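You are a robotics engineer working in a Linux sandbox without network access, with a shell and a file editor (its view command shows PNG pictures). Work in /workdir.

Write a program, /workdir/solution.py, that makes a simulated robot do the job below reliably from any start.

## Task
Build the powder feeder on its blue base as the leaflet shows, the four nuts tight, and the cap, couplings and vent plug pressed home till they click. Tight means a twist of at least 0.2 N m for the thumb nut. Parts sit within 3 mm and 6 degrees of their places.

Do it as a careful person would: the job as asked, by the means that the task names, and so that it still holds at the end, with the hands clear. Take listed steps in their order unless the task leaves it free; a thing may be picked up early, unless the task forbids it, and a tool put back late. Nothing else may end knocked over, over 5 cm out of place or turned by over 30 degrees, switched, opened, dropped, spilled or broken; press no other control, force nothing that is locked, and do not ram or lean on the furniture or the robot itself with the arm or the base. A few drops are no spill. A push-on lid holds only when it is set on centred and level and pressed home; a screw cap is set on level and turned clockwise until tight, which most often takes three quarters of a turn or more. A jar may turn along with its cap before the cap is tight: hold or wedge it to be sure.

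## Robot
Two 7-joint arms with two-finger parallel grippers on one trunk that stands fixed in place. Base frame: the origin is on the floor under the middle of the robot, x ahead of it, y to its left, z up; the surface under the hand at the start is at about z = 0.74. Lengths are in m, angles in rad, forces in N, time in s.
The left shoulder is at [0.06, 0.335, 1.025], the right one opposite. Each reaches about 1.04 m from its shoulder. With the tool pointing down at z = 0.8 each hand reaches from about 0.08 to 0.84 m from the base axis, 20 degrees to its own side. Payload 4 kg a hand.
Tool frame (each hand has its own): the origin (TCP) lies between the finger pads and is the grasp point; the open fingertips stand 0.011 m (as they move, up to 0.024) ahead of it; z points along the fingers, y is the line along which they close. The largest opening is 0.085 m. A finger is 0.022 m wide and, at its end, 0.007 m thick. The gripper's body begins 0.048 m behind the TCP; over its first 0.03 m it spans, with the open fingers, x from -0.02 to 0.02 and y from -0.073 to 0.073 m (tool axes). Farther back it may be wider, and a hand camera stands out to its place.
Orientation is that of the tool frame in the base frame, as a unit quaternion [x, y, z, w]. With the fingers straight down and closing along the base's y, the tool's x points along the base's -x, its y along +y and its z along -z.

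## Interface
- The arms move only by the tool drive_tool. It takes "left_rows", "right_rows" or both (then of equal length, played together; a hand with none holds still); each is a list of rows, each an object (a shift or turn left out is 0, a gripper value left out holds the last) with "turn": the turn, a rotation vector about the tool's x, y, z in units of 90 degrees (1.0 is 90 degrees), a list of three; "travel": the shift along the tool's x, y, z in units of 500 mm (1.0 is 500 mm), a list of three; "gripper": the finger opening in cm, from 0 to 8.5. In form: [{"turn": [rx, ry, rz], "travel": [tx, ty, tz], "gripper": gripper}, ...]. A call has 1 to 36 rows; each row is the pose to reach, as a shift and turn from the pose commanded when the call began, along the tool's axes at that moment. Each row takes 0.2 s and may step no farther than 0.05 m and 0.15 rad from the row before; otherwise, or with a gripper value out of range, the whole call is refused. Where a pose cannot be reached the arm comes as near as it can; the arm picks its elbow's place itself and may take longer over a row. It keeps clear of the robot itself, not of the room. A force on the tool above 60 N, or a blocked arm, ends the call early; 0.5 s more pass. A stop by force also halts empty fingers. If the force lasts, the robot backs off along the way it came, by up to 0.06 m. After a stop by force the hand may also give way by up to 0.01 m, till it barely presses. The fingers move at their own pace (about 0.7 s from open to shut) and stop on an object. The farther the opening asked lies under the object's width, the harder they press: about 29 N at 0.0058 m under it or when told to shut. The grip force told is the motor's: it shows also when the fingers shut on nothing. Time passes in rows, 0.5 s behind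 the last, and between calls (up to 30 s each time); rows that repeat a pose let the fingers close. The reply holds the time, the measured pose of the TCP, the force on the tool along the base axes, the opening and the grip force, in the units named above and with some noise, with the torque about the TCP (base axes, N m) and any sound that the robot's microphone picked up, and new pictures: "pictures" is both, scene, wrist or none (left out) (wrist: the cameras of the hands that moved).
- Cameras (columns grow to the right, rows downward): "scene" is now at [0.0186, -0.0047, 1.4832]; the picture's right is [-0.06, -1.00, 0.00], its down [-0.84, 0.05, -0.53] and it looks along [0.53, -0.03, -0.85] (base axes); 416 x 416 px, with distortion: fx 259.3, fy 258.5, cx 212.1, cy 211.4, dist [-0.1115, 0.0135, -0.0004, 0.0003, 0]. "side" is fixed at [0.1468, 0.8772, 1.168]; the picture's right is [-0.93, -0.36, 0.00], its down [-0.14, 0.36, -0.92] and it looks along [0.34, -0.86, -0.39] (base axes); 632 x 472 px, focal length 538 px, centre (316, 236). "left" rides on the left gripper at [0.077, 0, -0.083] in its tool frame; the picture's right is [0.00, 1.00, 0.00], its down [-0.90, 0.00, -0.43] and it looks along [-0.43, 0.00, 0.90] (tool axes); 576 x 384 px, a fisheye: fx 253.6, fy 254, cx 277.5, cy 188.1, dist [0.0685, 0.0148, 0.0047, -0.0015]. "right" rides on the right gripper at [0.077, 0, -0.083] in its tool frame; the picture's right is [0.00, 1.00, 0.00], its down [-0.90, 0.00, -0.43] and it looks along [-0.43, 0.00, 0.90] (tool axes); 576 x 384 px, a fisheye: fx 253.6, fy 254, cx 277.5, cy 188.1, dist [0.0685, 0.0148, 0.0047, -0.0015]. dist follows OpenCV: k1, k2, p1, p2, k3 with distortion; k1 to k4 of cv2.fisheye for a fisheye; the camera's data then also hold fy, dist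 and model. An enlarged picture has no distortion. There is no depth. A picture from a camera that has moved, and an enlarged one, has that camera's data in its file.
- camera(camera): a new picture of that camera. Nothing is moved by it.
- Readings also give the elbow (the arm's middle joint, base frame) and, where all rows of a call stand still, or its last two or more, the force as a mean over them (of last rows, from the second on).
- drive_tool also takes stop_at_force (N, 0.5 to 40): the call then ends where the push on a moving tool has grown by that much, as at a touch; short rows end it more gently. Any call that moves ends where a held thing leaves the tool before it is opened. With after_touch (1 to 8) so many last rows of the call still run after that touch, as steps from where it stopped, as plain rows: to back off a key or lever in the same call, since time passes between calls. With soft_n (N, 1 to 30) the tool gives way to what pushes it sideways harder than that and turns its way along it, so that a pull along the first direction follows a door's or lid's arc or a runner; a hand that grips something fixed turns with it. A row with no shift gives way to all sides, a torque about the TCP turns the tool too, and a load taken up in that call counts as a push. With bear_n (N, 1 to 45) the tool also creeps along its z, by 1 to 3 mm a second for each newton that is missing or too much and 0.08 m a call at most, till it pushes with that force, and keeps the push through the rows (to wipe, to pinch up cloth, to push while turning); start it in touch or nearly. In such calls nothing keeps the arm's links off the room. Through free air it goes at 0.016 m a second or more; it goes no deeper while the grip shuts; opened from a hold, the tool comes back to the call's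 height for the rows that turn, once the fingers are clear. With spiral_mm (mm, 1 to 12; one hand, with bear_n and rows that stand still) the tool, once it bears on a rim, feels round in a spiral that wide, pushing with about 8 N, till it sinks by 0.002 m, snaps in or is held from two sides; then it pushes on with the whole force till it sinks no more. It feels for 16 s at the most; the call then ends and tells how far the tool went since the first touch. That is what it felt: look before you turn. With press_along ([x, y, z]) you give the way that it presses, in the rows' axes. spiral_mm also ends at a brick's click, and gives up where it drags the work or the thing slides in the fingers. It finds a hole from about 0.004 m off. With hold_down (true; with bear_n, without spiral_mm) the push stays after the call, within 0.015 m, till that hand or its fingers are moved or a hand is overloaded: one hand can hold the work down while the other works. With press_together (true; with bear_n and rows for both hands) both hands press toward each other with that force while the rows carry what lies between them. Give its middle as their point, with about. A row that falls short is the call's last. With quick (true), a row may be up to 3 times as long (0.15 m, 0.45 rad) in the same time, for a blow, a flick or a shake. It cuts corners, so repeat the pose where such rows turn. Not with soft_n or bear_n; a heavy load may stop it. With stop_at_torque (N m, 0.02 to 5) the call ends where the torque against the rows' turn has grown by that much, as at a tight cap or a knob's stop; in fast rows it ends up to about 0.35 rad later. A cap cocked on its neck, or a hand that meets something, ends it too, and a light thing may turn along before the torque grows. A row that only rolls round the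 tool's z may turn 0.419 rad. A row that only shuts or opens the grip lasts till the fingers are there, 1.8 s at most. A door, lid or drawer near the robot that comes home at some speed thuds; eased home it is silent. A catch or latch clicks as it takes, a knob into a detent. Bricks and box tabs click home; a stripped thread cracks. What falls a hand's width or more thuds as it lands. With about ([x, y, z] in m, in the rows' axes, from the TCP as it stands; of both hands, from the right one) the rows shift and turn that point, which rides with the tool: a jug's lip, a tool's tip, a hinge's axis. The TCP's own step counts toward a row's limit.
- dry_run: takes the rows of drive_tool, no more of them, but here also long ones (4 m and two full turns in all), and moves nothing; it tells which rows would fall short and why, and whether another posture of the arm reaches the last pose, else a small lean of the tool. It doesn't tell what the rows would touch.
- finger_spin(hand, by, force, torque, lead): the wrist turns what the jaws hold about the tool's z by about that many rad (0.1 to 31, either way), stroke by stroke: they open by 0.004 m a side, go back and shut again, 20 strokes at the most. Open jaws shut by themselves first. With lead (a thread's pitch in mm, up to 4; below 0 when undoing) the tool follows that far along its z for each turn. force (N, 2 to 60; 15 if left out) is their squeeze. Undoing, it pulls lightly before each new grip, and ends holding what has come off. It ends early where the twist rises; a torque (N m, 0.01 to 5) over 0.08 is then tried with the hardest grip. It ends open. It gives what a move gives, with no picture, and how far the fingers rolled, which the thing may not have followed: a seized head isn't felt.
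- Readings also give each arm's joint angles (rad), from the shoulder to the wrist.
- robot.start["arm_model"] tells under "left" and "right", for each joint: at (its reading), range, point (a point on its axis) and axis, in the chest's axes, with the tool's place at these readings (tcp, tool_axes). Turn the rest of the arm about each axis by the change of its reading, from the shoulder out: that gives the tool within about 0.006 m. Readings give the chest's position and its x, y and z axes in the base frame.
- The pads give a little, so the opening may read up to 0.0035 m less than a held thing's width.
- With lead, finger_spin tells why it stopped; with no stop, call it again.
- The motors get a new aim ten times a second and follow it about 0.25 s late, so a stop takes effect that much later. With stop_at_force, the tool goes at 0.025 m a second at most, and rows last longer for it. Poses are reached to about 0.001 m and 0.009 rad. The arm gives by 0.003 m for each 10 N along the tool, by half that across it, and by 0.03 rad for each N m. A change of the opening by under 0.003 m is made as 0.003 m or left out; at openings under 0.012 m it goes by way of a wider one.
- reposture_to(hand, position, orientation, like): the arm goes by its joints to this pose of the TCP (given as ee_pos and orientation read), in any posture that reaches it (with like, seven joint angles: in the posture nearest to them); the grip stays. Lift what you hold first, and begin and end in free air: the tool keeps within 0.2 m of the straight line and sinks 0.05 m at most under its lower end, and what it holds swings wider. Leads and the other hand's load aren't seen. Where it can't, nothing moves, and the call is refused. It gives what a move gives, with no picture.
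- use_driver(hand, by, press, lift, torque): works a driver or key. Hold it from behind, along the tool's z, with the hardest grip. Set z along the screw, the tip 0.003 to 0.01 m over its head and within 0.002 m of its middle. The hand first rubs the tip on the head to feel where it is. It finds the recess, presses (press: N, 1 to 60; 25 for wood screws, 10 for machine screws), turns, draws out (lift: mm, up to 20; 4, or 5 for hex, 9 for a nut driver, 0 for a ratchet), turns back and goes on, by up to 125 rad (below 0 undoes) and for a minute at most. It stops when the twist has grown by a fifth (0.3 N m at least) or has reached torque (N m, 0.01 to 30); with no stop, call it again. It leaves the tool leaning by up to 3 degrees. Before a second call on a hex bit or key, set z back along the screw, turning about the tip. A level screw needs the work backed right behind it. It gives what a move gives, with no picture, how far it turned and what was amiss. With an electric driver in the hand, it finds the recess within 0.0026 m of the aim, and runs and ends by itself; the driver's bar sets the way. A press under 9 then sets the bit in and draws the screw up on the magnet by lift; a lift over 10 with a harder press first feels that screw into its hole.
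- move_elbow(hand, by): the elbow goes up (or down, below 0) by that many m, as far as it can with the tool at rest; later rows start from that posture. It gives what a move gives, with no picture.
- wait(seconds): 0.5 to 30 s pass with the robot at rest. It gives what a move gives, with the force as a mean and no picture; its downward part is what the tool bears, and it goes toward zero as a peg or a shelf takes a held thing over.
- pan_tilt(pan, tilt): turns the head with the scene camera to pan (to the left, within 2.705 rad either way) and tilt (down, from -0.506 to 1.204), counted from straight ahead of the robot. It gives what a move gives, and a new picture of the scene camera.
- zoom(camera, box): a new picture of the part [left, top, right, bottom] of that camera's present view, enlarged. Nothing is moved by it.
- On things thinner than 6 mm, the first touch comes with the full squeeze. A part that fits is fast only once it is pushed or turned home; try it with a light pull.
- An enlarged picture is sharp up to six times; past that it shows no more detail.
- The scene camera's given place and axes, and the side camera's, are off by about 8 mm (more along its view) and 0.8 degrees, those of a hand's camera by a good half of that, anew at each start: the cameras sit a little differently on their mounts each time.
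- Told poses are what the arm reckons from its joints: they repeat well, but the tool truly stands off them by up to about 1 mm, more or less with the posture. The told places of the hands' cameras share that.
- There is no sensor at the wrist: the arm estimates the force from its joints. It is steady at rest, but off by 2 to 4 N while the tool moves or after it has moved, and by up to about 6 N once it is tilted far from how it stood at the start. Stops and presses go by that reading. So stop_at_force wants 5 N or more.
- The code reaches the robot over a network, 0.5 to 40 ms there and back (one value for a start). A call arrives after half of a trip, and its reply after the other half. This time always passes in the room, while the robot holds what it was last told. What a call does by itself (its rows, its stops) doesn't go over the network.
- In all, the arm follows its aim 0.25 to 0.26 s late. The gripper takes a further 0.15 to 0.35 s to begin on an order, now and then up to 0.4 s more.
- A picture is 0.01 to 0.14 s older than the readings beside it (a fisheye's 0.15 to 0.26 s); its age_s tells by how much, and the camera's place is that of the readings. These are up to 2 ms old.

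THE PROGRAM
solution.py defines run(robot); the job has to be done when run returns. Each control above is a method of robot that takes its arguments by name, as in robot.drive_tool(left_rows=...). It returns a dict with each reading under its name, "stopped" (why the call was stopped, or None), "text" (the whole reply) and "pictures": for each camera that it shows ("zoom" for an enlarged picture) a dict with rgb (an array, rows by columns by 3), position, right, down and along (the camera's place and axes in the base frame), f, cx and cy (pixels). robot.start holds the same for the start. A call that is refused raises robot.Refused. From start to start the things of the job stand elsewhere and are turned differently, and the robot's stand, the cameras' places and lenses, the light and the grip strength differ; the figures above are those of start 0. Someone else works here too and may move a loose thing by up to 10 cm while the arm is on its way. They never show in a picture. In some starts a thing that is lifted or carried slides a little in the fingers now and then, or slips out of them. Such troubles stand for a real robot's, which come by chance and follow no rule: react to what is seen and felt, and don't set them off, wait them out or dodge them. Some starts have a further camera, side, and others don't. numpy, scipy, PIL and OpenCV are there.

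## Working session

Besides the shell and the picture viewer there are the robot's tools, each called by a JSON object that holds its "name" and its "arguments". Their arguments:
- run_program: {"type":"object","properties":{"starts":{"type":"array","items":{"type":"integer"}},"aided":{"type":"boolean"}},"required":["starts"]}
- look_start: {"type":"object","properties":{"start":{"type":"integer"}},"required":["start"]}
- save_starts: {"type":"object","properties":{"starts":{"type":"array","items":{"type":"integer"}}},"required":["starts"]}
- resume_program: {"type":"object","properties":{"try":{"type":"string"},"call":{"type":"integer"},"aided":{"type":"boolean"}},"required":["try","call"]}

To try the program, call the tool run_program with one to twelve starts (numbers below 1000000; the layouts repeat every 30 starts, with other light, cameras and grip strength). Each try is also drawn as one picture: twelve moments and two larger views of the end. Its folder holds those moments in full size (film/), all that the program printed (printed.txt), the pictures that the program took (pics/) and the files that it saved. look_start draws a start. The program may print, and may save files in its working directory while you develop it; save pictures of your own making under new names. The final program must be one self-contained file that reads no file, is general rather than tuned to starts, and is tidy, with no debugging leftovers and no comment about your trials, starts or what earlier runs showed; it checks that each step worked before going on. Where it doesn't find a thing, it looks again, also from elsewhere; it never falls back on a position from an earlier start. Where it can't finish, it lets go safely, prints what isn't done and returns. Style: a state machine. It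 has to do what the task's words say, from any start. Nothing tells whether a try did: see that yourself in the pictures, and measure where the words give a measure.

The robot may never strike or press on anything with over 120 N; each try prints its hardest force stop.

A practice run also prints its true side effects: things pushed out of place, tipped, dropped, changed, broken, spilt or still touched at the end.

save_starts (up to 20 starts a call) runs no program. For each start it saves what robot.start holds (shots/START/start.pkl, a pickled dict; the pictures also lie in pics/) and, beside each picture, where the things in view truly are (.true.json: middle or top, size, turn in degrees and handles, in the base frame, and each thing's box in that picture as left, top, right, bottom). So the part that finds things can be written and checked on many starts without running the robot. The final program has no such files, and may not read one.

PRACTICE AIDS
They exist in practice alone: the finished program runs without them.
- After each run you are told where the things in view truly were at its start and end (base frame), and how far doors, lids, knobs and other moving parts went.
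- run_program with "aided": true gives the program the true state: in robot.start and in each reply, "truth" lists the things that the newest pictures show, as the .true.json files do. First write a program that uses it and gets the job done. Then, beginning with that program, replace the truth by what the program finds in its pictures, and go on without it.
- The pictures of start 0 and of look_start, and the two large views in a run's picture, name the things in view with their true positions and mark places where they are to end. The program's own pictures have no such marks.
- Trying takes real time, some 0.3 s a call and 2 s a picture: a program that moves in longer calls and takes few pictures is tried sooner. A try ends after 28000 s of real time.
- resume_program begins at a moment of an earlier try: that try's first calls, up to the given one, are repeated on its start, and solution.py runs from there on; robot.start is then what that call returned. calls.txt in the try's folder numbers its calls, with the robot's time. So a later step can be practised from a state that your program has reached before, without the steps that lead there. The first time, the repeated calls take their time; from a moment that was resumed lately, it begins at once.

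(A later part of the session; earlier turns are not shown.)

```bash
cd /workdir && cat src/10_geometry.py src/20_models.py
```

```text
"""Assembles the powder feeder on its blue base.

Lengths are in mm and poses are 4x4 matrices in the robot's base frame. Parts are
found and measured by fitting their edge models to pictures of the hand cameras.
"""
import itertools
import math
from dataclasses import dataclass, field

import cv2
import numpy as np
from scipy import ndimage
from scipy.spatial.transform import Rotation

# ---------------------------------------------------------------------------
# Geometry
# ---------------------------------------------------------------------------

X, Y, Z = np.eye(3)
DEG = math.pi / 180


def unit(v):
    v = np.asarray(v, float)
    return v / (np.linalg.norm(v, axis=-1, keepdims=True) + 1e-12)


def frame(position=(0, 0, 0), axes=None):
    pose = np.eye(4)
    pose[:3, 3] = position
    if axes is not None:
        pose[:3, :3] = axes
    return pose


def shift(x=0.0, y=0.0, z=0.0):
    return frame((x, y, z))


def turn(vector):
    return frame(axes=cv2.Rodrigues(np.asarray(vector, float))[0])


def turn_z(angle):
    return turn(Z * angle)


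def turn_y(angle):
    return turn(Y * angle)


def rotvec(pose):
    return Rotation.from_matrix(pose[:3, :3]).as_rotvec()


def twist(six):
    """The pose of a shift (first three numbers) and a rotation vector (last three)."""
    return frame(six[:3]) @ turn(six[3:6])


def inverse(pose):
    back = pose[:3, :3].T
    return frame(-back @ pose[:3, 3], back)


def apply(pose, points):
    return np.asarray(points, float) @ pose[:3, :3].T + pose[:3, 3]


def place(pose):
    return pose[:3, 3].copy()


def heading(pose):
    return math.atan2(pose[1, 0], pose[0, 0])


def bearing(angle):
    return np.array([math.cos(angle), math.sin(angle), 0.0])


def wrap(angle, period=2 * math.pi):
    return (angle + period / 2) % period - period / 2


def angle_between(a, b):
    return math.acos(float(np.clip(unit(a) @ unit(b), -1, 1)))


def swing(a, b):
    """The shortest turn that takes direction a to direction b."""
    return turn(unit(np.cross(a, b)) * angle_between(a, b))


def level(position, yaw=0.0):
    return frame(position) @ turn_z(yaw)


# ---------------------------------------------------------------------------
# Solids and their edges
# ---------------------------------------------------------------------------


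def circle(centre, radius, step):
    count = int(np.clip(2 * math.pi * radius / step, 24, 200))
    a = (np.arange(count) + 0.5) * 2 * math.pi / count
    cos, sin, zero = np.cos(a), np.sin(a), np.zeros(count)
    return centre + radius * np.stack([cos, sin, zero], 1), np.stack([-sin, cos, zero], 1)


def segment(a, b, step):
    length = np.linalg.norm(b - a)
    count = int(np.clip(length / step, 1, 60))
    t = (np.arange(count)[:, None] + 0.75) / (count + 0.5)
    return a + t * (b - a), np.tile((b - a) / length, (count, 1))


class Lathe:
    """A solid of revolution. Its (radius, height) profile runs upward on the outside."""

    def __init__(self, profile, paint, at=(0, 0, 0), axes=None, clear=False):
        self.profile = np.array(profile, float)
        self.paint, self.clear = paint, clear
        self.pose = frame(at, axes)
        self.back = inverse(self.pose)
        self.faces = [(a, b) for a, b in zip(self.profile, np.roll(self.profile, -1, 0))
                      if a[0] > 0 or b[0] > 0]

    def edges(self, eye, step):
        eye = apply(self.back, eye)
        found = [circle(Z * z, r, step) for r, z in self.profile if r > 0]
        for (r0, z0), (r1, z1) in self.faces:
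            if z1 - z0 < 2:
                continue
            cos = (r0 + (r1 - r0) / (z1 - z0) * (eye[2] - z0)) / (math.hypot(*eye[:2]) + 1e-9)
            if abs(cos) < 0.97:
                for side in (-1, 1):
                    out = bearing(math.atan2(eye[1], eye[0]) + side * math.acos(cos))
                    found.append(segment((r0 + 0.02) * out + z0 * Z, (r1 + 0.02) * out + z1 * Z, step))
        return [(apply(self.pose, p), t @ self.pose[:3, :3].T) for p, t in found]

    def hit(self, eye, rays):
        """How many ray lengths from the eye each ray first meets the solid."""
        eye, rays = apply(self.back, eye), rays @ self.back[:3, :3].T
        first = np.full(len(rays), np.inf)
        flat = rays[:, 0] ** 2 + rays[:, 1] ** 2
        mixed = rays[:, :2] @ eye[:2]
        off = eye[:2] @ eye[:2]
        with np.errstate(all="ignore"):
            for (r0, z0), (r1, z1) in self.faces:
                if z0 == z1:
                    t = (z0 - eye[2]) / rays[:, 2]
                    square = off + 2 * t * mixed + t * t * flat
                    inside = (square >= min(r0, r1) ** 2) & (square <= max(r0, r1) ** 2)
                    first = np.where(inside & (t > 0) & (t < first), t, first)
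                    continue
                slope = (r1 - r0) / (z1 - z0)
                r, growth = r0 + slope * (eye[2] - z0), slope * rays[:, 2]
                a, b = flat - growth ** 2, mixed - r * growth
                root = np.sqrt(b * b - a * (off - r * r))
                for t in ((-b - root) / a, (-b + root) / a):
                    z = eye[2] + t * rays[:, 2]
                    inside = (z >= min(z0, z1)) & (z <= max(z0, z1))
                    first = np.where(inside & (t > 0) & (t < first), t, first)
        return first

    def distance(self, points):
        """Distance of points from the solid; bores narrower than a finger count as filled."""
        p = apply(self.back, points)
        q = np.stack([np.hypot(p[:, 0], p[:, 1]), p[:, 2]], 1)
        nearest = np.full(len(q), np.inf)
        inside = np.zeros(len(q), bool)
        for a, b in self.faces:
            t = np.clip((q - a) @ (b - a) / ((b - a) @ (b - a)), 0, 1)
            nearest = np.minimum(nearest, np.linalg.norm(q - a - t[:, None] * (b - a), axis=1))
            if a[1] != b[1]:
                r = a[0] + (q[:, 1] - a[1]) * (b[0] - a[0]) / (b[1] - a[1])
                inside ^= ((a[1] > q[:, 1]) != (b[1] > q[:, 1])) & (q[:, 0] < r)
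        return np.where(inside, -nearest, nearest)


class Block:
    """A box with x, y and z ranges; its edges are rounded by the given radius."""

    clear = False

    def __init__(self, x, y, z, paint, rounding=0.0):
        self.low, self.high = np.array([x, y, z], float).T
        self.paint, self.rounding = paint, rounding

    def edges(self, eye, step):
        found = []
        for along in range(3):
            i, j = (along + 1) % 3, (along + 2) % 3
            for si, sj in itertools.product((-1, 1), repeat=2):
                a = self.low + self.rounding
                a[i] = (self.high if si > 0 else self.low)[i] - si * self.rounding
                a[j] = (self.high if sj > 0 else self.low)[j] - sj * self.rounding
                toward = np.array([si * (eye - a)[i], sj * (eye - a)[j]])
                if toward.max() <= 0:
                    continue
                normal = unit([1, 1] if toward.min() > 0 else np.abs(toward[::-1]))
                a[i] += si * normal[0] * self.rounding
                a[j] += sj * normal[1] * self.rounding
                b = a.copy()
                b[along] = self.high[along] - self.rounding
                found.append(segment(a, b, step))
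        return found

    def hit(self, eye, rays):
        with np.errstate(all="ignore"):
            a = (self.low + self.rounding - eye) / rays
            b = (self.high - self.rounding - eye) / rays
        enter, leave = np.minimum(a, b).max(1), np.maximum(a, b).min(1)
        return np.where((enter < leave) & (enter > 0), enter, np.inf)

    def distance(self, points):
        out = np.maximum(self.low - points, points - self.high)
        return np.linalg.norm(np.maximum(out, 0), axis=1) + np.minimum(out.max(1), 0)


class Model:
    """A rigid thing: solids, and the circles (x, y, z, r) and rectangles on their tops."""

    def __init__(self, solids, circles=(), slots=()):
        self.solids, self.circles, self.slots = solids, circles, slots
        corners = np.vstack([p for s in solids for side in (-1, 1)
                             for p, _ in s.edges(side * np.full(3, 1e4), 2.0)])
        self.low, self.high = corners.min(0), corners.max(0)
        self.middle = (self.low + self.high) / 2
        self.radius = np.linalg.norm(corners - self.middle, axis=1).max()

    def edges(self, eye, step):
        """Points on the edges, their directions and the number of the edge of each."""
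        found = [edge for solid in self.solids for edge in solid.edges(eye, step)]
        found += [circle(np.array(c[:3], float), c[3], step) for c in self.circles]
        for x, y, z, width, length in self.slots:
            corners = np.array([x, y, z]) + np.array(
                [[-1, -1, 0], [1, -1, 0], [1, 1, 0], [-1, 1, 0]]) * [width / 2, length / 2, 0]
            found += [segment(a, b, step) for a, b in zip(corners, np.roll(corners, -1, 0))]
        numbers = np.concatenate([np.full(len(p), k) for k, (p, _) in enumerate(found)])
        return np.vstack([p for p, _ in found]), np.vstack([t for _, t in found]), numbers

    def hit(self, eye, rays):
        first = np.full(len(rays), np.inf)
        for solid in self.solids:
            if not solid.clear:
                first = np.minimum(first, solid.hit(eye, rays))
        return first

    def distance(self, points):
        return np.min([solid.distance(points) for solid in self.solids], axis=0)


def hidden(eye, points, things):
    """Which points the things, (model, pose) pairs, hide from the eye."""
    rays = points - eye
    length = np.linalg.norm(rays, axis=1)
    covered = np.zeros(len(points), bool)
    for model, pose in things:
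        to_middle = apply(pose, model.middle) - eye
        along = rays @ to_middle / length
        near = ~covered & (to_middle @ to_middle - along ** 2 < model.radius ** 2)
        if near.any():
            back = inverse(pose)
            first = model.hit(apply(back, eye), rays[near] @ back[:3, :3].T)
            covered[near] = (1 - first) * length[near] > 0.25
    return covered


# ---------------------------------------------------------------------------
# The feeder, its parts and the hand
# ---------------------------------------------------------------------------

TABLE_Z = 740.0
CORNERS = [(-54, -54), (54, 54), (54, -54), (-54, 54)]
STUD_TOP = 107.0


def lathe(paint, *profile, **options):
    return Model([Lathe(profile, paint, **options)])


BASE = Model([
    Block((-72, 72), (-72, 72), (0, 30), "blue", rounding=3.0),
    Lathe([(0, 30), (52, 30), (52, 33), (50, 35), (0, 35)], "metal"),
    Lathe([(0, 35), (7, 35), (7, 43), (0, 43)], "metal"),
    Block((-4.8, 4.8), (-4.8, 4.8), (43, 61.6), "metal"),
    Lathe([(0, 63), (3, 63), (3, 71.5), (2, 73), (0, 73)], "metal"),
    Lathe([(0, 70), (12.8, 70), (12.8, 106.3), (0, 106.3)], "black",
          at=(0, 0, 15.7), axes=turn_y(90 * DEG)[:3, :3]),
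    *[Lathe([(0, 30), (3.95, 30), (3.95, 106), (3, STUD_TOP), (0, STUD_TOP)], "metal", at=(x, y, 0))
      for x, y in CORNERS]])

RACK_TOP = 23.5
RACK = Model([Block((-55, 55), (-115, 115), (0, RACK_TOP), "slate")],
             circles=[(-32, -68, RACK_TOP, 4.3), (-32, -14, RACK_TOP, 4.3), (-32, 40, RACK_TOP, 4.3),
                      (22, 78, RACK_TOP, 12.4), (22, 14, RACK_TOP, 5.6)],
             slots=[(22, -38, RACK_TOP, 22, 16), (22, -92, RACK_TOP, 22, 16)])

GLIDE_RING = lathe("white", (7.5, 0), (22, 0), (22, 9.3), (21.3, 10), (8.2, 10), (7.5, 9.3))
DISC = Model([Lathe([(0, 0), (46, 0), (46, 6), (13.5, 6), (13.5, 18.3), (12.8, 19), (0, 19)], "metal")],
             circles=[(0, 0, 6, 33), (0, 0, 6, 39)], slots=[(0, 0, 19, 10.5, 10.5)])
CAP = lathe("red", (0, 0), (9, 0), (9, 12.9), (7.5, 14.4), (0, 14.4))
CHAMBER_RING = lathe("clear", (52.5, 0), (58, 0), (58, 52), (52.5, 52), clear=True)
COVER = Model([Block((-68, 68), (-68, 68), (0, 10), "metal"),
               Lathe([(12.4, 9.9), (20, 9.9), (20, 31.5), (19.5, 32), (13.9, 32), (12.4, 30.5)], "metal",
                     at=(0, 30, 0))],
              circles=[(x, y, 10, 4.6) for x, y in CORNERS]
              + [(x, -44, 10, r) for x in (-17, 17) for r in (4.3, 5.45, 10.8)],
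              slots=[(x, -4, 10, 15.9, 21.9) for x in (-36, 36)])
NUT = lathe("brass", (4.3, 0), (8, 0), (8, 2), (13.95, 2), (13.95, 15), (4.3, 15))
FUNNEL = lathe("metal", (5.6, 0), (11, 0), (12, 1), (12, 18), (19, 18), (29, 41), (29, 55.5), (28.5, 56),
               (26.5, 56), (25.5, 55), (25.5, 46), (21, 46), (5.6, 17.5))
STIRRER = lathe("brass", (0, 0), (4.2, 0), (5.2, 1), (5.2, 16), (13, 28), (6, 36), (6, 72), (5, 73), (0, 73))
SIGHT_TUBE = lathe("clear", (21, 0), (25, 0), (25, 56), (21, 56), clear=True)
SIEVE = lathe("orange", (0, 0), (19.5, 0), (20.5, 1), (20.5, 10), (26, 10), (26, 19.5), (25.5, 20),
              (18, 20), (17, 19), (17, 2), (0, 2))
LID = lathe("blue", (4.3, 0), (15.5, 0), (16.5, 1), (16.5, 8), (27.8, 8), (27.8, 19.2), (27, 20),
            (5.3, 20), (4.3, 19))
VENT_PLUG = lathe("black", (0, 0), (2.7, 0), (3.9, 1.8), (3.9, 9), (9, 9), (9, 20), (6, 23), (0, 23))


def shoe(paint):
    return Model([Block((-7.5, 7.5), (-10.5, 10.5), (0, 43), paint, rounding=0.8),
                  Block((-11, 11), (-14, 14), (41, 55), paint, rounding=1.2)])


def coupling(paint):
    return Model([Lathe([(0, 0), (2.8, 0), (3.9, 1.5), (3.9, 9), (0, 9)], "brass"),
                  Lathe([(0, 9), (8, 9), (8, 23.1), (7, 24.1), (6, 24.1), (6, 27.1), (7.45, 27.1),
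                         (7.45, 30.1), (0, 30.1)], paint)])


PAD_LENGTH, PAD_WIDTH, PAD_THICKNESS, PAD_CORNER = 37.2, 22.0, 6.65, 4.5
WIDEST = 85.0
WRIST_BEHIND = 309.5


def fingertip(opening):
    """How far the fingertips stand ahead of the tool's origin."""
    return math.sqrt(57.15 ** 2 - (opening / 2 - 5.8) ** 2) - 32.8


def hand_model(opening):
    """The hand and wrist in the tool's frame; the first two solids are the pads."""
    tip, half = fingertip(opening), opening / 2

    def pair(width, inner, outer, back, front):
        return [Block((-width / 2, width / 2), sorted((side * (half + inner), side * (half + outer))),
                      (tip - back, tip - front), "black") for side in (-1, 1)]

    return Model([*pair(PAD_WIDTH, 0, PAD_THICKNESS, PAD_LENGTH, 0),
                  *pair(16, PAD_THICKNESS, 13.5, 40, 6),
                  *pair(36, 0.5, 31, 60, 38),
                  Block((-20, 20), (-73, 73), (-95, min(tip - 54, -44)), "black"),
                  Block((63, 99), (-16, 16), (-114, -79), "black"),
                  Block((36, 70), (-8, 8), (-124, -100), "black"),
                  Block((-56, -30), (-20, 20), (-118, -78), "black"),
                  Block((30, 76), (-48, 48), (-162, -136), "white"),
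                  Lathe([(0, -WRIST_BEHIND - 45), (50, -WRIST_BEHIND - 45), (50, -230), (39, -190),
                         (39, -92), (0, -92)], "white")])


def finger_shadow(opening):
    """What the fingers hide from the hand's camera."""
    return Model(hand_model(opening).solids[:6])


class PadEdges:
    """The edges of the two pads that the hand's camera sees best."""

    clear = True

    def __init__(self, opening):
        tip, x = fingertip(opening), PAD_WIDTH / 2
        back, front = tip - PAD_LENGTH, tip - PAD_CORNER - 0.5
        self.lines = []
        for side in (-1, 1):
            inner, outer = side * opening / 2, side * (opening / 2 + PAD_THICKNESS)
            self.lines += [((x, inner, back), (x, inner, front)), ((x, outer, back), (x, outer, front)),
                           ((x, inner, back), (x, outer, back)),
                           ((x - 1.1, inner, tip - 1.4), (x - 1.1, outer, tip - 1.4)),
                           ((-x, inner, back + 12), (-x, inner, front)),
                           ((5 - x, inner, tip), (x - 5, inner, tip))]

    def edges(self, eye, step):
        return [segment(np.array(a), np.array(b), step) for a, b in self.lines]
```

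```bash
cd /workdir && cat src/30_vision.py src/40_arm.py dev/devlib.py
```

```text
# ---------------------------------------------------------------------------
# Pictures and model fitting
# ---------------------------------------------------------------------------

TOLD_MOUNT = frame((77.0, 0.0, -83.0), [[0, -1, 0], [1, 0, 0], [0, 0, 1]]) @ turn(-X * 25.5 * DEG)
EDGE_BINS = 8


def sample(image, uv):
    """Bilinear values of an image at pixel positions of any shape."""
    flat = uv.reshape(-1, 2).astype(np.float32) - 0.5
    padded = np.zeros((-(-len(flat) // 512) * 512, 2), np.float32)
    padded[:len(flat)] = flat
    values = cv2.remap(image, padded.reshape(-1, 512, 2), None, cv2.INTER_LINEAR,
                       borderMode=cv2.BORDER_CONSTANT)
    return values.reshape(len(padded), -1)[:len(flat)].reshape(uv.shape[:-1] + image.shape[2:])


class View:
    """A picture, its camera's pose, and the things that rode with the camera."""

    def __init__(self, picture, mount=TOLD_MOUNT, riders=()):
        self.rgb = np.ascontiguousarray(picture["rgb"])
        self.focal = np.array([picture["f"], picture.get("fy", picture["f"])])
        self.centre = np.array([picture["cx"], picture["cy"]])
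        self.size = np.array(self.rgb.shape[1::-1])
        self.lens = picture["dist"] if picture.get("model") == "fisheye" else None
        axes = np.array([picture["right"], picture["down"], picture["along"]]).T
        told = frame(1000 * np.array(picture["position"]), Rotation.from_matrix(axes).as_matrix())
        self.tool = told @ inverse(TOLD_MOUNT)
        self.riders = [(model, self.tool @ pose) for model, pose in riders]
        self.cache = {}
        self.set_mount(mount)

    def set_mount(self, mount):
        self.pose = self.tool @ mount
        self.back, self.eye = inverse(self.pose), place(self.pose)

    def image_of(self, local):
        """Pixels of points given in the camera's frame."""
        if self.lens is None:
            return self.centre + self.focal * local[..., :2] / np.maximum(local[..., 2:], 1e-3)
        radius = np.linalg.norm(local[..., :2], axis=-1, keepdims=True) + 1e-9
        angle = np.arctan2(radius, local[..., 2:])
        bent = angle * (1 + sum(k * angle ** (2 * i + 2) for i, k in enumerate(self.lens)))
        return self.centre + self.focal * local[..., :2] / radius * bent

    def project(self, points):
        return self.image_of(apply(self.back, points))

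    def rays(self, uv):
        local = (np.asarray(uv, float) - self.centre) / self.focal
        return np.concatenate([local, np.ones_like(local[..., :1])], -1) @ self.pose[:3, :3].T

    def on_level(self, uv, z):
        rays = self.rays(uv)
        return self.eye + rays * (z - self.eye[2]) / rays[..., 2:]

    def contains(self, uv, margin=3):
        return np.all((uv > margin) & (uv < self.size - margin), axis=-1)

    def scale(self, point):
        """Pixels per mm at a point."""
        return self.focal[0] / max(apply(self.back, point)[2], 1.0)

    def gradients(self):
        """Gradients along u and v of brightness and colour, in units of the picture's grain."""
        if "gradients" not in self.cache:
            log = np.log(self.rgb.astype(np.float32) + 30)
            red, green, blue = np.moveaxis(log, 2, 0)
            planes = [cv2.GaussianBlur(plane, (0, 0), blur) for plane, blur in (
                ((red + green + blue) / 3, 0.9), ((red - blue) / 2, 1.2), (green - (red + blue) / 2, 1.2))]
            slopes = []
            for plane in planes:
                both = np.dstack([cv2.Scharr(plane, -1, 1, 0), cv2.Scharr(plane, -1, 0, 1)]) / 32
                slopes.append(both / max(1.5 * np.median(np.abs(both[::3, ::3])), 0.0012))
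            self.cache["gradients"] = [np.ascontiguousarray(np.dstack([s[..., k] for s in slopes]))
                                       for k in (0, 1)]
        return self.cache["gradients"]

    def edge_maps(self, blur):
        """For each edge direction, how close each pixel is to a sharp edge of that direction."""
        if "ridges" not in self.cache:
            gu, gv = self.gradients()
            uu, vv, uv = (gu * gu).sum(2), (gv * gv).sum(2), (gu * gv).sum(2)
            angle = 0.5 * np.arctan2(2 * uv, uu - vv)
            strength = np.sqrt((uu + vv + np.hypot(uu - vv, 2 * uv)) / 2)
            grid = np.dstack(np.meshgrid(np.arange(self.size[0]), np.arange(self.size[1]))) + 0.5
            across = np.dstack([np.cos(angle), np.sin(angle)])
            ridge = strength >= np.maximum(sample(strength, grid + across), sample(strength, grid - across))
            sharp = strength - np.minimum(sample(strength, grid + 3 * across), sample(strength, grid - 3 * across))
            self.cache["ridges"] = (ridge * edge_weight(sharp)).astype(np.float32), angle
        blur = int(np.clip(round(blur), 1, 12))
        if blur not in self.cache:
            weight, angle = self.cache["ridges"]
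            disc = cv2.getStructuringElement(cv2.MORPH_ELLIPSE, (2 * blur + 1,) * 2)
            maps = []
            for k in range(EDGE_BINS):
                along = np.abs(wrap(angle - k * math.pi / EDGE_BINS, math.pi)) < 0.85 * math.pi / EDGE_BINS
                maps.append(cv2.GaussianBlur(cv2.dilate(weight * along, disc), (0, 0), 0.6 * blur))
            self.cache[blur] = np.array(maps)
        return self.cache[blur]

    def forget(self):
        self.cache.clear()


def edge_weight(strength):
    """0 for grain, near 1 for a plain edge."""
    excess = np.maximum(strength - 1.5, 0)
    return excess / (excess + 2.5)


class Outline:
    """The points on a model's edges that a view shows, with the edges' normals in the picture."""

    def __init__(self, view, model, pose, others=(), spacing=5.0):
        self.view = view
        self.scale = view.scale(apply(pose, model.middle))
        local, tangents, numbers = model.edges(apply(inverse(pose), view.eye), spacing / self.scale)
        points = apply(pose, local)
        uv = view.project(points)
        keep = np.flatnonzero(view.contains(uv))
        keep = keep[~hidden(view.eye, points[keep], [(model, pose), *others, *view.riders])]
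        along = view.project(points[keep] + 0.1 * tangents[keep] @ pose[:3, :3].T) - uv[keep]
        clear = np.linalg.norm(along, axis=1) > 0.012 * self.scale
        keep, along = keep[clear], unit(along[clear])
        self.local, self.points, self.uv, self.numbers = local[keep], points[keep], uv[keep], numbers[keep]
        self.along, self.normals = along, along[:, ::-1] * [1, -1]

    def __len__(self):
        return len(self.uv)

    def offsets(self, reach):
        """Offset in pixels from each point to the likeliest edge within reach, and its weight."""
        steps = np.arange(-math.ceil(reach) - 3, math.ceil(reach) + 3.1, 0.5)
        uv = (self.uv[:, None, None] + steps[None, :, None, None] * self.normals[:, None, None]
              + np.array([-2.0, 0, 2.0])[None, None, :, None] * self.along[:, None, None])
        gu, gv = (sample(g, uv).mean(2) for g in self.view.gradients())
        profile = np.linalg.norm(gu * self.normals[:, None, :1] + gv * self.normals[:, None, 1:], axis=2)
        mid, before, after = profile[:, 6:-6], profile[:, 5:-7], profile[:, 7:-5]
        sharp = edge_weight(mid - np.minimum(profile[:, :-12], profile[:, 12:]))
        sharp *= (mid >= before) & (mid > after)
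        where = steps[6:-6] + 0.25 * (after - before) / np.maximum(2 * mid - before - after, 1e-6)
        best = np.argmax(sharp * np.exp(-2 * (steps[6:-6] / reach) ** 2), axis=1)
        rows = np.arange(len(best))
        weight = sharp[rows, best]
        return np.where(weight > 0, where[rows, best], 0), weight

    def slopes(self, origin):
        """Pixels along the normals for a shift of the points and for a turn about the origin."""
        moved = np.stack([self.view.project(self.points + 0.01 * axis) - self.uv for axis in (X, Y, Z)], 1)
        by_shift = np.einsum("nij,nj->ni", moved, self.normals) / 0.01
        return np.hstack([by_shift, np.cross(self.points - origin, by_shift)])


def moved(pose, six):
    """A pose shifted and turned about its own origin, along the axes of the base frame."""
    return frame(place(pose) + six[:3], turn(six[3:])[:3, :3] @ pose[:3, :3])


def agreement(outline, tolerance=0.25):
    """The share of an outline that lies on edges of the picture."""
    if len(outline) < 8:
        return 0.0
    reach = max(1.2, tolerance * outline.scale)
    offsets, weights = outline.offsets(2 * reach)
    return float(np.mean(np.minimum(2 * weights, 1) * np.exp(-0.5 * (offsets / reach) ** 2)))


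def scan(model, poses, views, grid, step, others=()):
    """Edge score of each pose (rows) moved by each shift of the grid (columns)."""
    scores = np.zeros((len(poses), len(grid)))
    for k, pose in enumerate(poses):
        count = 0
        for view in views:
            outline = Outline(view, model, pose, others, spacing=max(4.0, view.scale(place(pose)) * step))
            if len(outline) < 8:
                continue
            maps = view.edge_maps(0.6 * step * outline.scale)
            thin = slice(None, None, len(outline) // 250 + 1)
            normals = outline.normals[thin]
            bins = np.round(np.arctan2(normals[:, 1], normals[:, 0]) * EDGE_BINS / math.pi).astype(int)
            local = apply(view.back, outline.points[thin])[None] + (grid @ view.back[:3, :3].T)[:, None]
            u, v = np.moveaxis(np.clip(view.image_of(local), 0, view.size - 1).astype(int), 2, 0)
            scores[k] += maps[bins % EDGE_BINS, v, u].mean(1) * len(outline) ** 0.5
            count += len(outline) ** 0.5
        scores[k] /= max(count, 1)
    return scores


def lattice(reach, step, axes=(X, Y)):
    """Shifts on a grid along the axes, as far as reach (one number, or one for each axis)."""
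    reach = np.broadcast_to(reach, len(axes))
    ticks = [np.arange(-(r // step), r // step + 1) * step for r in reach]
    return np.array(list(itertools.product(*ticks))) @ np.array(axes)


def polish(model, pose, views, spread, others=(), reaches=(1.2, 0.7, 0.4, 0.3), axes=None):
    """Fits a pose to the edges of the views.

    spread holds how far the pose may be off along and about each of the axes, 0 where it is known.
    """
    basis = np.kron(np.eye(2), np.eye(3) if axes is None else axes) * np.asarray(spread, float)
    total = np.zeros(6)
    for reach in reaches:
        rows, offsets, weights = [], [], []
        for view in views:
            outline = Outline(view, model, pose, others)
            if len(outline):
                pixels = max(reach * outline.scale, 1.5)
                offset, weight = outline.offsets(pixels)
                rows.append(outline.slopes(place(pose)) @ basis / pixels)
                offsets.append(offset / pixels)
                weights.append(weight)
        if not rows:
            break
        change = robust_step(np.vstack(rows), np.concatenate(offsets), np.concatenate(weights), total)
        total += change
        pose = moved(pose, basis @ change)
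    return pose


def robust_step(rows, offsets, weights, total):
    """Least squares that shrugs off wrong matches; total + result is held toward zero."""
    change = np.zeros(rows.shape[1])
    for width in (0.6, 0.45, 0.3, 0.25):
        w = weights / (1 + ((offsets - rows @ change) / width) ** 2) ** 2
        normal = rows.T @ (rows * w[:, None]) + np.eye(len(change))
        change = np.linalg.solve(normal, rows.T @ (w * offsets) - total)
    return change


def support(model, pose, views, others=()):
    outlines = [Outline(view, model, pose, others) for view in views]
    count = sum(len(outline) for outline in outlines)
    return sum(agreement(outline) * len(outline) for outline in outlines) / max(count, 1)


# ---------------------------------------------------------------------------
# Arms
# ---------------------------------------------------------------------------

DOWN = frame(axes=np.diag([-1.0, 1.0, -1.0]))
UPPER_ARM, FOREARM = 420.8, 314.5
REACH = 716.0
ROW_SHIFT, ROW_TURN, ROWS_PER_CALL = 45.0, 0.14, 34


def pointing_down(position, yaw=0.0, tilt=0.0):
    """A tool pose with the camera toward the yaw; a tilt above 0 lifts the camera's side."""
    return level(position, yaw + math.pi) @ DOWN @ turn_y(tilt)


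def backed_off(pose, distance):
    return pose @ shift(z=-distance)


def raised(pose, height):
    return shift(z=height) @ pose


def between(start, end, step=ROW_SHIFT, extra_roll=0.0):
    """Poses from start (left out) to end: the tool's axis swings the short way while it rolls."""
    lean = rotvec(swing(start[:3, 2], end[:3, 2]))
    roll = heading(inverse(turn(lean) @ frame(axes=start[:3, :3])) @ end) + extra_roll
    travel = place(end) - place(start)
    count = max(1, math.ceil(np.linalg.norm(travel) / step),
                math.ceil(math.hypot(np.linalg.norm(lean), roll) / ROW_TURN))
    return [frame(place(start) + t * travel, (turn(t * lean) @ start @ turn_z(t * roll))[:3, :3])
            for t in np.arange(1, count + 1) / count]


class Arm:
    """One arm with its hand and camera."""

    def __init__(self, robot, side):
        self.robot, self.side = robot, side
        self.outward = 1 if side == "left" else -1
        model = robot.start["arm_model"][side]
        chest = frame(1000 * np.array(robot.start["chest position"]), np.array(robot.start["chest axes"]).T)
        self.shoulder = apply(chest, 1000 * np.array(model["point"][1]))
        self.mount = TOLD_MOUNT
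        self.note(robot.start)
        self.lens = View(robot.start["pictures"][side])
        self.camera_offset = place(self.lens.tool) - place(self.pose)

    def note(self, reply):
        def reading(name):
            return np.array(reply[f"{self.side}_{name}"], float)

        self.pose = frame(1000 * reading("ee_pos"), Rotation.from_quat(reading("orientation")).as_matrix())
        self.opening = 1000 * float(reading("grip_width"))
        self.squeeze = float(reading("grasp_force"))
        self.force = reading("wrist_force")
        self.joints = reading("joint angles")
        self.reply, self.still = reply, False

    def posture(self, pose, swivel=15 * DEG):
        """Distance from shoulder to wrist, bend of the wrist and its roll joint, for a tool pose."""
        axis = pose[:3, 2]
        to_wrist = place(pose) - WRIST_BEHIND * axis - self.shoulder
        distance = np.linalg.norm(to_wrist)
        ahead = to_wrist / distance
        along = np.clip((UPPER_ARM ** 2 - FOREARM ** 2 + distance ** 2) / (2 * distance), 0, UPPER_ARM)
        left = unit(np.cross(Z, ahead))
        up = math.cos(swivel) * np.cross(ahead, left) + math.sin(swivel) * self.outward * left
        forearm = unit(to_wrist - along * ahead - math.sqrt(UPPER_ARM ** 2 - along ** 2) * up)
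        hinge = np.cross(forearm, axis) @ pose[:3, :3]
        return distance, angle_between(forearm, axis), math.atan2(-hinge[0], -hinge[1])

    def strain(self, pose):
        """0 for an easy pose, 1 and more for one that the arm should not be asked for."""
        distance, bend, roll = self.posture(pose)
        return max(0.0, (distance - REACH + 50) / 50, (380 - distance) / 90,
                   (bend - 1.65) / 0.3, (0.8 - bend) / 0.35, (abs(roll) - 2.0) / 0.7)

    def drive(self, path, opening=None, **options):
        """Runs along poses that lie one row apart. True unless a call was stopped."""
        while path:
            back, rows = inverse(self.pose), []
            for pose in path[:ROWS_PER_CALL]:
                change = back @ pose
                rotation = rotvec(change)
                if rows and np.linalg.norm(rotation) > 2.9:
                    break
                rows.append({"travel": (place(change) / 500).tolist(),
                             "turn": (rotation / (90 * DEG)).tolist()})
            if opening is not None:
                rows[0]["gripper"] = float(np.clip(opening, 0, WIDEST)) / 10
            self.note(self.robot.drive_tool(**{f"{self.side}_rows": rows}, **options))
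            if self.reply["stopped"]:
                return False
            reached, path = path[len(rows) - 1], path[len(rows):]
            if path and self.miss(reached) > 15:
                return False
            if path:
                path = between(self.pose, path[0]) + path[1:]
        return True

    def miss(self, pose):
        """How far the tool is from a pose; a turn counts as 100 mm to the radian."""
        change = inverse(self.pose) @ pose
        return np.linalg.norm(place(change)) + 100 * np.linalg.norm(rotvec(change))

    def move(self, pose, step=ROW_SHIFT, **options):
        return self.drive(between(self.pose, pose, step), **options)

    def set_opening(self, opening):
        self.drive([self.pose], opening=opening)

    def rest(self):
        self.note(self.robot.wait(seconds=0.5))
        self.still = True

    def look(self, point, radius, held=()):
        """An enlarged picture of a ball around a point; None if the camera does not face it."""
        if not self.still:
            self.rest()
        local = apply(inverse(self.pose @ self.mount), point)
        middle = self.lens.image_of(local)
        if local[2] < 20 or not self.lens.contains(middle, 10):
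            return None
        half = np.clip(self.lens.focal[0] * math.atan2(radius, np.linalg.norm(local)), 44, 150)
        middle = np.clip(middle, half, self.lens.size - half)
        box = np.concatenate([middle - half, middle + half]).round().astype(int).tolist()
        picture = dict(self.robot.zoom(camera=self.side, box=box)["pictures"]["zoom"])
        told = place(View(picture).tool)
        self.camera_offset += 0.3 * (told - place(self.pose) - self.camera_offset)
        picture["position"] = np.array(picture["position"]) - self.camera_offset / 1000
        return View(picture, self.mount, [(finger_shadow(self.opening), np.eye(4)), *held])
import glob,pickle,sys,os,time
from PIL import Image
for _f in sorted(glob.glob('/workdir/src/[0-9]*.py')):
    exec(compile(open(_f).read(),_f,'exec'))
np.set_printoptions(precision=2,suppress=True,linewidth=160)
def tile(ims,cols,path='/tmp/m.png',scale=1):
    ims=[cv2.resize(i,None,fx=scale,fy=scale,interpolation=cv2.INTER_AREA) if scale!=1 else i for i in ims]
    h=max(i.shape[0] for i in ims);w=max(i.shape[1] for i in ims)
    W=np.zeros((h*((len(ims)+cols-1)//cols),w*cols,3),np.uint8)
    for k,i in enumerate(ims):
        if i.ndim==2: i=np.dstack([i]*3)
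        W[h*(k//cols):h*(k//cols)+i.shape[0],w*(k%cols):w*(k%cols)+i.shape[1]]=i
    Image.fromarray(W).save(path)
def label(im,t,y=16):
    im=np.ascontiguousarray(im).copy(); cv2.putText(im,str(t),(4,y),0,.55,(0,0,0),3); cv2.putText(im,str(t),(4,y),0,.55,(255,255,0),1); return im
def draw(view,things,others=(),up=1,col=True):
    im=cv2.resize(view.rgb,None,fx=up,fy=up,interpolation=cv2.INTER_CUBIC) if up!=1 else view.rgb.copy()
    for m,p in things:
        o=Outline(view,m,p,[t for t in things if t[0] is not m or t[1] is not p]+list(others))
        if not len(o): continue
        off,w=o.offsets(3)
        for u,a,b in zip(o.uv,off,w):
            c=(0,255,0) if b>0.2 and abs(a)<1.3 else (255,0,255)
            if up==1: im[int(u[1]),int(u[0])]=c
            else: cv2.circle(im,(int(u[0]*up),int(u[1]*up)),1,c,-1)
    return im
def ortho(view,pose,half,res,z=0):
    g=np.arange(-half,half,res)+res/2
    xx,yy=np.meshgrid(g,-g)
    return sample(view.rgb,view.project(apply(pose,np.dstack([xx,yy,np.full_like(xx,z)]))))
from scipy.spatial import cKDTree
def fit_dims(build,P,pose,views,spread=(3,3,0,0,0,.1),reaches=(2,1.5,1,1,.7,.5,.4,.3,.3),sp=2.0,fixed=(),others=(),vfree=0.15):
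    "P: dict of params; each view gets a little own shift"
    P=dict(P); names=[n for n in P if n not in fixed]; n=len(names); nv=len(views)
    S=np.r_[spread,[sp]*n,[vfree]*(3*nv)]; tot=np.zeros(len(S)); dv=np.zeros((nv,3))
    for reach in reaches:
        m=build(**P); ms=[build(**{**P,k:P[k]+1e-4}) for k in names]
        rows=[];offs=[];ws=[]
        for iv,v in enumerate(views):
            pv=shift(*dv[iv])@pose
            o=Outline(v,m,pv,others)
            if len(o)<5: continue
            px=max(reach*o.scale,1.5); a,w=o.offsets(px)
            eye=apply(inverse(pv),v.eye); L=m.edges(eye,5.0/o.scale)[0]; idx=cKDTree(L).query(o.local)[1]
            sl=o.slopes(place(pv)); J=np.zeros((len(o),n+3*nv))
            for j,mm in enumerate(ms):
                L2=mm.edges(eye,5.0/o.scale)[0]
                if len(L2)!=len(L): continue
                J[:,j]=(((L2[idx]-L[idx])/1e-4)@pose[:3,:3].T*sl[:,:3]).sum(1)
            J[:,n+3*iv:n+3*iv+3]=sl[:,:3]
            rows.append(np.hstack([sl,J])*S/px);offs.append(a/px);ws.append(w)
        ch=robust_step(np.vstack(rows),np.concatenate(offs),np.concatenate(ws),tot); tot+=ch; ch=ch*S
        pose=moved(pose,ch[:6]); dv+=ch[6+n:].reshape(-1,3)
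        for j,k in enumerate(names): P[k]+=ch[6+j]
    m=build(**P)
    print({k:round(float(x),2) for k,x in P.items()},place(pose),round(heading(pose)/DEG,2),'sup',np.array([support(m,shift(*d)@pose,[v],others) for v,d in zip(views,dv)]))
    return P,pose,m,dv
```

View /workdir/start0/pics/000_scene.png

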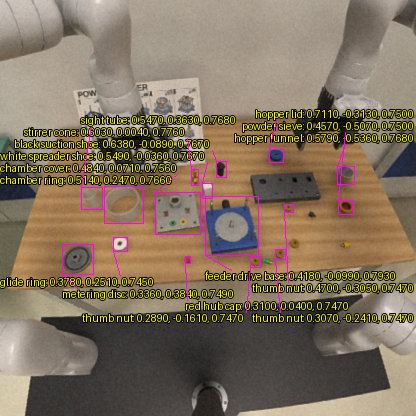

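View /workdir/start0/pics/000_side.png

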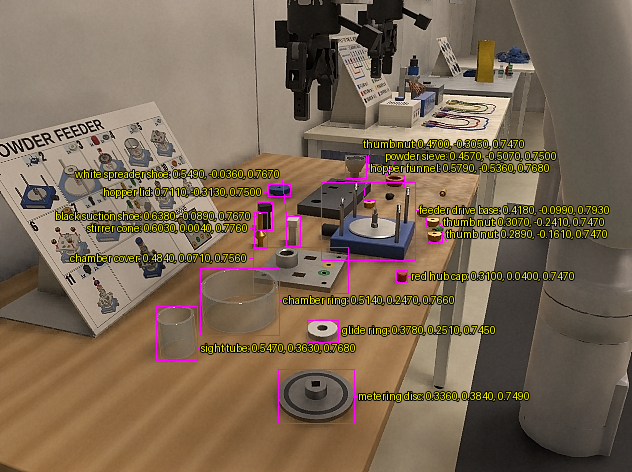

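```bash
cd /workdir && cat /tmp/t1.py; echo ------; cat /tmp/c1.py; echo -----; cat dev/lib0.py; ls runs/005_start0 runs/005_start0/pics | head -80; cat shots/0/pics/*scene.true.json | head -60
```

```text
exec(open('/workdir/dev/devlib.py').read())
class R: pass
for s in (0,1,5,20):
    r=R(); r.start=pickle.load(open(f'/workdir/shots/{s}/start.pkl','rb'))
    for h in('left','right'):
        a=Arm(r,h); print(s,h,[np.array(a.posture(a.pose,sw*DEG)) for sw in(0,15,30)],a.joints[5:],a.camera_offset)
print(pointing_down((0,0,0),0,.3))
# finger-only calibration
D=pickle.load(open('/workdir/runs/007_start0/calib.pkl','rb'));M=pickle.load(open('/workdir/dev/mount0.pkl','rb'))
for h in('left','right'):
    F=[(View(d['zoom']),Model([PadEdges(d['g']*1000)])) for d in D if d['h']==h and d['name']=='fingers' and d['g']>0.02]
    v,m=F[1]; g=lattice(10,1,(X,Y,Z)); sc=scan(m,[v.tool],[v],g,1.2); d=g[sc.argmax()]
    mount=shift(*(-d@v.tool[:3,:3]))@TOLD_MOUNT; tot=np.zeros(6); sp=np.array([5,5,5,.015,.015,.015])
    for reach in (2,1.5,1,.7,.5,.4,.3):
        rows=[];offs=[];ws=[]
        for v,m in F:
            v.set_mount(mount); o=Outline(v,m,v.tool); px=max(reach*o.scale,1.5); a,w=o.offsets(px)
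            rows.append(-o.slopes(v.eye)@np.kron(np.eye(2),v.tool[:3,:3])*sp/px);offs.append(a/px);ws.append(w)
        ch=robust_step(np.vstack(rows),np.concatenate(offs),np.concatenate(ws),tot); tot+=ch; mount=moved(mount,ch*sp)
    print(h,place(mount),rotvec(mount@inverse(TOLD_MOUNT))/DEG,'multi',place(M[h]),rotvec(M[h]@inverse(TOLD_MOUNT))/DEG,[round(support(m,v.tool,[v]),2) for v,m in F])
------
exec(open('/workdir/dev/devlib.py').read())
D=pickle.load(open('/workdir/runs/007_start0/calib.pkl','rb'))
plate=Model([Block((-68,68),(-68,68),(0,10),'m')])
def calib(views,model,pose,mount,reaches,spread=(5,5,0,0,0,.1)):
    tot=np.zeros(12)
    sp=np.r_[spread,[5,5,5,.02,.02,.02]]
    for reach in reaches:
        rows=[];offs=[];ws=[]
        for v in views:
            v.set_mount(mount); o=Outline(v,model,pose); px=max(reach*o.scale,1.5)
            a,w=o.offsets(px)
            R=np.kron(np.eye(2),v.tool[:3,:3])
            rows.append(np.hstack([o.slopes(place(pose)),-o.slopes(v.eye)@R])*sp/px);offs.append(a/px);ws.append(w)
        ch=robust_step(np.vstack(rows),np.concatenate(offs),np.concatenate(ws),tot); tot+=ch
        pose=moved(pose,(ch*sp)[:6]); mount=moved(mount,(ch*sp)[6:])
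    for v in views: v.set_mount(mount)
    return pose,mount
if __name__=='__main__':
  out={}
  for h in('left','right'):
    V=[View(d['zoom']) for d in D if d['h']==h and d['name']=='cover']
    pose=level((484,71,740),-84*DEG)
    pose,mount=calib(V,plate,pose,TOLD_MOUNT,[8,6,5,4,3,2,1.5,1,1,.7,.5])
    print(h,place(pose),heading(pose)/DEG,place(mount),rotvec(mount@inverse(TOLD_MOUNT))/DEG)
    for v in V:
        p=polish(plate,pose,[v],(5,5,5,0,0,.1)); print(place(p)-place(pose),(heading(p)-heading(pose))/DEG,support(plate,p,[v]))
    out[h]=mount
    if h=='left':
        p=polish(plate,pose,[V[0]],(5,5,5,0,0,.1))
        Image.fromarray(ortho(V[0],p,70,.125,10)).save('/tmp/m.png')
  pickle.dump(out,open('/workdir/dev/mount0.pkl','wb'))
-----
import numpy as np, time, math
from scipy.spatial.transform import Rotation as Rot
from PIL import Image
DOWN=np.diag([-1.,1,-1])
CAM_AT=np.array([0.077,0,-0.083])
def rz(a): return Rot.from_rotvec([0,0,a]).as_matrix()
def rot(v): return Rot.from_rotvec(v).as_matrix()
class Bot:
    def __init__(s,robot):
        s.r=robot; s.last=robot.start
        s.cmd={h:s.meas(h) for h in('left','right')}
    def meas(s,h):
        return np.array(s.last[h+'_ee_pos']),Rot.from_quat(s.last[h+'_orientation']).as_matrix()
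    def go(s,h,p,R=None,grip=None,step=0.045,astep=0.14,hold=0,**kw):
        p0,R0=s.cmd[h]
        p=np.array(p0 if p is None else p,float); R=R0 if R is None else R
        d=R0.T@(p-p0); w=Rot.from_matrix(R0.T@R).as_rotvec()
        n=max(1,int(np.ceil(max(np.linalg.norm(d)/step,np.linalg.norm(w)/astep))))
        if n+hold>36:
            s.go(h,p0+R0@d/2,R0@rot(w/2),grip,step,astep,**kw)
            return s.go(h,p,R,grip,step,astep,hold,**kw)
        rows=[]
        for i in list(range(1,n+1))+[n]*hold:
            row={'travel':(d*i/n/0.5).tolist(),'turn':(w*i/n/(np.pi/2)).tolist()}
            if grip is not None: row['gripper']=grip*100
            rows.append(row)
        s.last=s.r.drive_tool(**{h+'_rows':rows},**kw)
        s.cmd[h]=(p,R)
        if s.last['stopped'] or 'bear_n' in kw or 'soft_n' in kw:
            s.cmd[h]=s.meas(h)
        return s.last
    def look(s,h,cam,target,yaw=0):
        "put the camera at cam looking at target"
        a=np.array(target,float)-cam; a/=np.linalg.norm(a)
        r=np.array([-np.sin(yaw),np.cos(yaw),0]); r-=a*(r@a); r/=np.linalg.norm(r)
        d=np.cross(a,r)
        C=np.array([r,d,a]).T
        t=np.arctan2(.431,.9023)
        Ct=np.array([[0,1,0],[-np.cos(t),0,-np.sin(t)],[-np.sin(t),0,np.cos(t)]]).T
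        R=C@Ct.T
        return s.go(h,np.array(cam)-R@CAM_AT,R)
def proj(c,P):
    P=np.atleast_2d(P)-c['position']
    x,y,z=P@c['right'],P@c['down'],P@c['along']
    m=c.get('model')
    if m=='fisheye':
        r=np.hypot(x,y)+1e-12; t=np.arctan2(r,z); k=c['dist']
        td=t*(1+k[0]*t**2+k[1]*t**4+k[2]*t**6+k[3]*t**8)
        u,v=x/r*td,y/r*td
    elif m=='radial':
        u,v=x/z,y/z; k=c['dist']; r2=u*u+v*v; g=1+k[0]*r2+k[1]*r2**2+k[4]*r2**3
        u,v=u*g+2*k[2]*u*v+k[3]*(r2+2*u*u),v*g+k[2]*(r2+2*v*v)+2*k[3]*u*v
    else: u,v=x/z,y/z
    return np.stack([c['cx']+c['f']*u,c['cy']+c.get('fy',c['f'])*v],-1)
runs/005_start0:
calls.txt
film
film.png
pics
printed.txt
solution.py
survey.pkl
z_black_suction_shoe_0.png
z_black_suction_shoe_1.png
z_chamber_cover_0.png
z_chamber_cover_1.png
z_chamber_ring_0.png
z_chamber_ring_1.png
z_feeder_drive_base_0.png
z_feeder_drive_base_1.png
z_glide_ring_0.png
z_glide_ring_1.png
z_green_0.png
z_green_1.png
z_hopper_funnel_0.png
z_hopper_funnel_1.png
z_hopper_lid_0.png
z_hopper_lid_1.png
z_metering_disc_0.png
z_metering_disc_1.png
z_powder_sieve_0.png
z_powder_sieve_1.png
z_rack_0.png
z_rack_1.png
z_red_hub_cap_0.png
z_red_hub_cap_1.png
z_sight_tube_0.png
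z_sight_tube_1.png
z_stirrer_cone_0.png
z_stirrer_cone_1.png
z_thumb_nut_0.png
z_thumb_nut_1.png
z_vent_0.png
z_vent_1.png
z_white_spreader_shoe_0.png
z_white_spreader_shoe_1.png
z_yellow_0.png
z_yellow_1.png

runs/005_start0/pics:
000_left.json
000_left.png
000_right.json
000_right.png
000_scene.json
000_scene.png
000_side.json
000_side.png
002_right.json
002_right.png
003_zoom.json
003_zoom.png
005_right.json
005_right.png
006_zoom.json
006_zoom.png
011_left.json
011_left.png
012_zoom.json
012_zoom.png
014_left.json
014_left.png
015_zoom.json
015_zoom.png
020_left.json
020_left.png
021_zoom.json
021_zoom.png
023_left.json
023_left.png
024_zoom.json
024_zoom.png
029_left.json
029_left.png
{"time_s": 0.0, "things": [{"name": "feeder drive base", "centre": [0.418, -0.099, 0.793], "size": [0.18, 0.144, 0.107], "yaw": 4.0, "tilt": 0, "foot_top_z": [0.74, 0.847], "box": [205, 196, 258, 255]}, {"name": "glide ring", "centre": [0.378, 0.251, 0.745], "size": [0.044, 0.044, 0.01], "yaw": 87.0, "tilt": 0, "foot_top_z": [0.74, 0.75], "box": [113, 237, 127, 251]}, {"name": "metering disc", "centre": [0.336, 0.384, 0.749], "size": [0.092, 0.092, 0.019], "yaw": -155.0, "tilt": 0, "foot_top_z": [0.74, 0.759], "box": [62, 244, 93, 274]}, {"name": "chamber ring", "centre": [0.514, 0.247, 0.766], "size": [0.116, 0.116, 0.052], "yaw": 96.0, "tilt": 0, "foot_top_z": [0.74, 0.792], "box": [104, 186, 143, 223]}, {"name": "chamber cover", "centre": [0.484, 0.071, 0.756], "size": [0.136, 0.136, 0.032], "yaw": -84.0, "tilt": 0, "foot_top_z": [0.74, 0.772], "box": [155, 192, 200, 234]}, {"name": "white spreader shoe", "centre": [0.549, -0.036, 0.767], "size": [0.022, 0.028, 0.055], "yaw": 12.0, "tilt": 0, "foot_top_z": [0.74, 0.795], "box": [202, 183, 212, 198]}, {"name": "black suction shoe", "centre":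 [0.638, -0.089, 0.767], "size": [0.022, 0.028, 0.055], "yaw": 132.0, "tilt": 0, "foot_top_z": [0.74, 0.795], "box": [216, 161, 226, 177]}, {"name": "hopper funnel", "centre": [0.579, -0.536, 0.768], "size": [0.058, 0.058, 0.056], "yaw": 176.0, "tilt": 0, "foot_top_z": [0.74, 0.796], "box": [337, 166, 354, 184]}, {"name": "stirrer cone", "centre": [0.603, 0.004, 0.776], "size": [0.026, 0.026, 0.073], "yaw": -147.0, "tilt": 0, "foot_top_z": [0.74, 0.813], "box": [191, 169, 198, 185]}, {"name": "sight tube", "centre": [0.547, 0.363, 0.768], "size": [0.05, 0.05, 0.056], "yaw": -105.0, "tilt": 0, "foot_top_z": [0.74, 0.796], "box": [81, 187, 102, 209]}, {"name": "powder sieve", "centre": [0.457, -0.507, 0.75], "size": [0.052, 0.052, 0.02], "yaw": -44.0, "tilt": 0, "foot_top_z": [0.74, 0.76], "box": [338, 200, 353, 214]}, {"name": "hopper lid", "centre": [0.711, -0.313, 0.75], "size": [0.056, 0.056, 0.02], "yaw": 27.0, "tilt": 0, "foot_top_z": [0.74, 0.76], "box": [269, 149, 283, 162]}, {"name": "red hub cap", "centre": [0.31, 0.04, 0.747], "size": [0.018, 0.018, 0.014], "yaw": -86.0, "tilt": 0, "foot_top_z": [0.74, 0.754], "box": [185, 256, 190, 263]}, {"name": "thumb nut", "centre": [0.47, -0.305, 0.747], "size": [0.028, 0.028, 0.015], "yaw": -135.0, "tilt": 0, "foot_top_z": [0.74, 0.755], "box": [284, 204, 293, 212]}, {"name": "thumb nut", "centre": [0.307, -0.241, 0.747], "size": [0.028, 0.028, 0.015], "yaw": 141.0, "tilt": 0, "foot_top_z": [0.74, 0.755], "box": [275, 249, 285, 259]}, {"name": "thumb nut", "centre": [0.289, -0.161, 0.747], "size": [0.028, 0.028, 0.015], "yaw": -4.0, "tilt": 0, "foot_top_z": [0.74, 0.755], "box": [250, 256, 260, 267]}]}
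```

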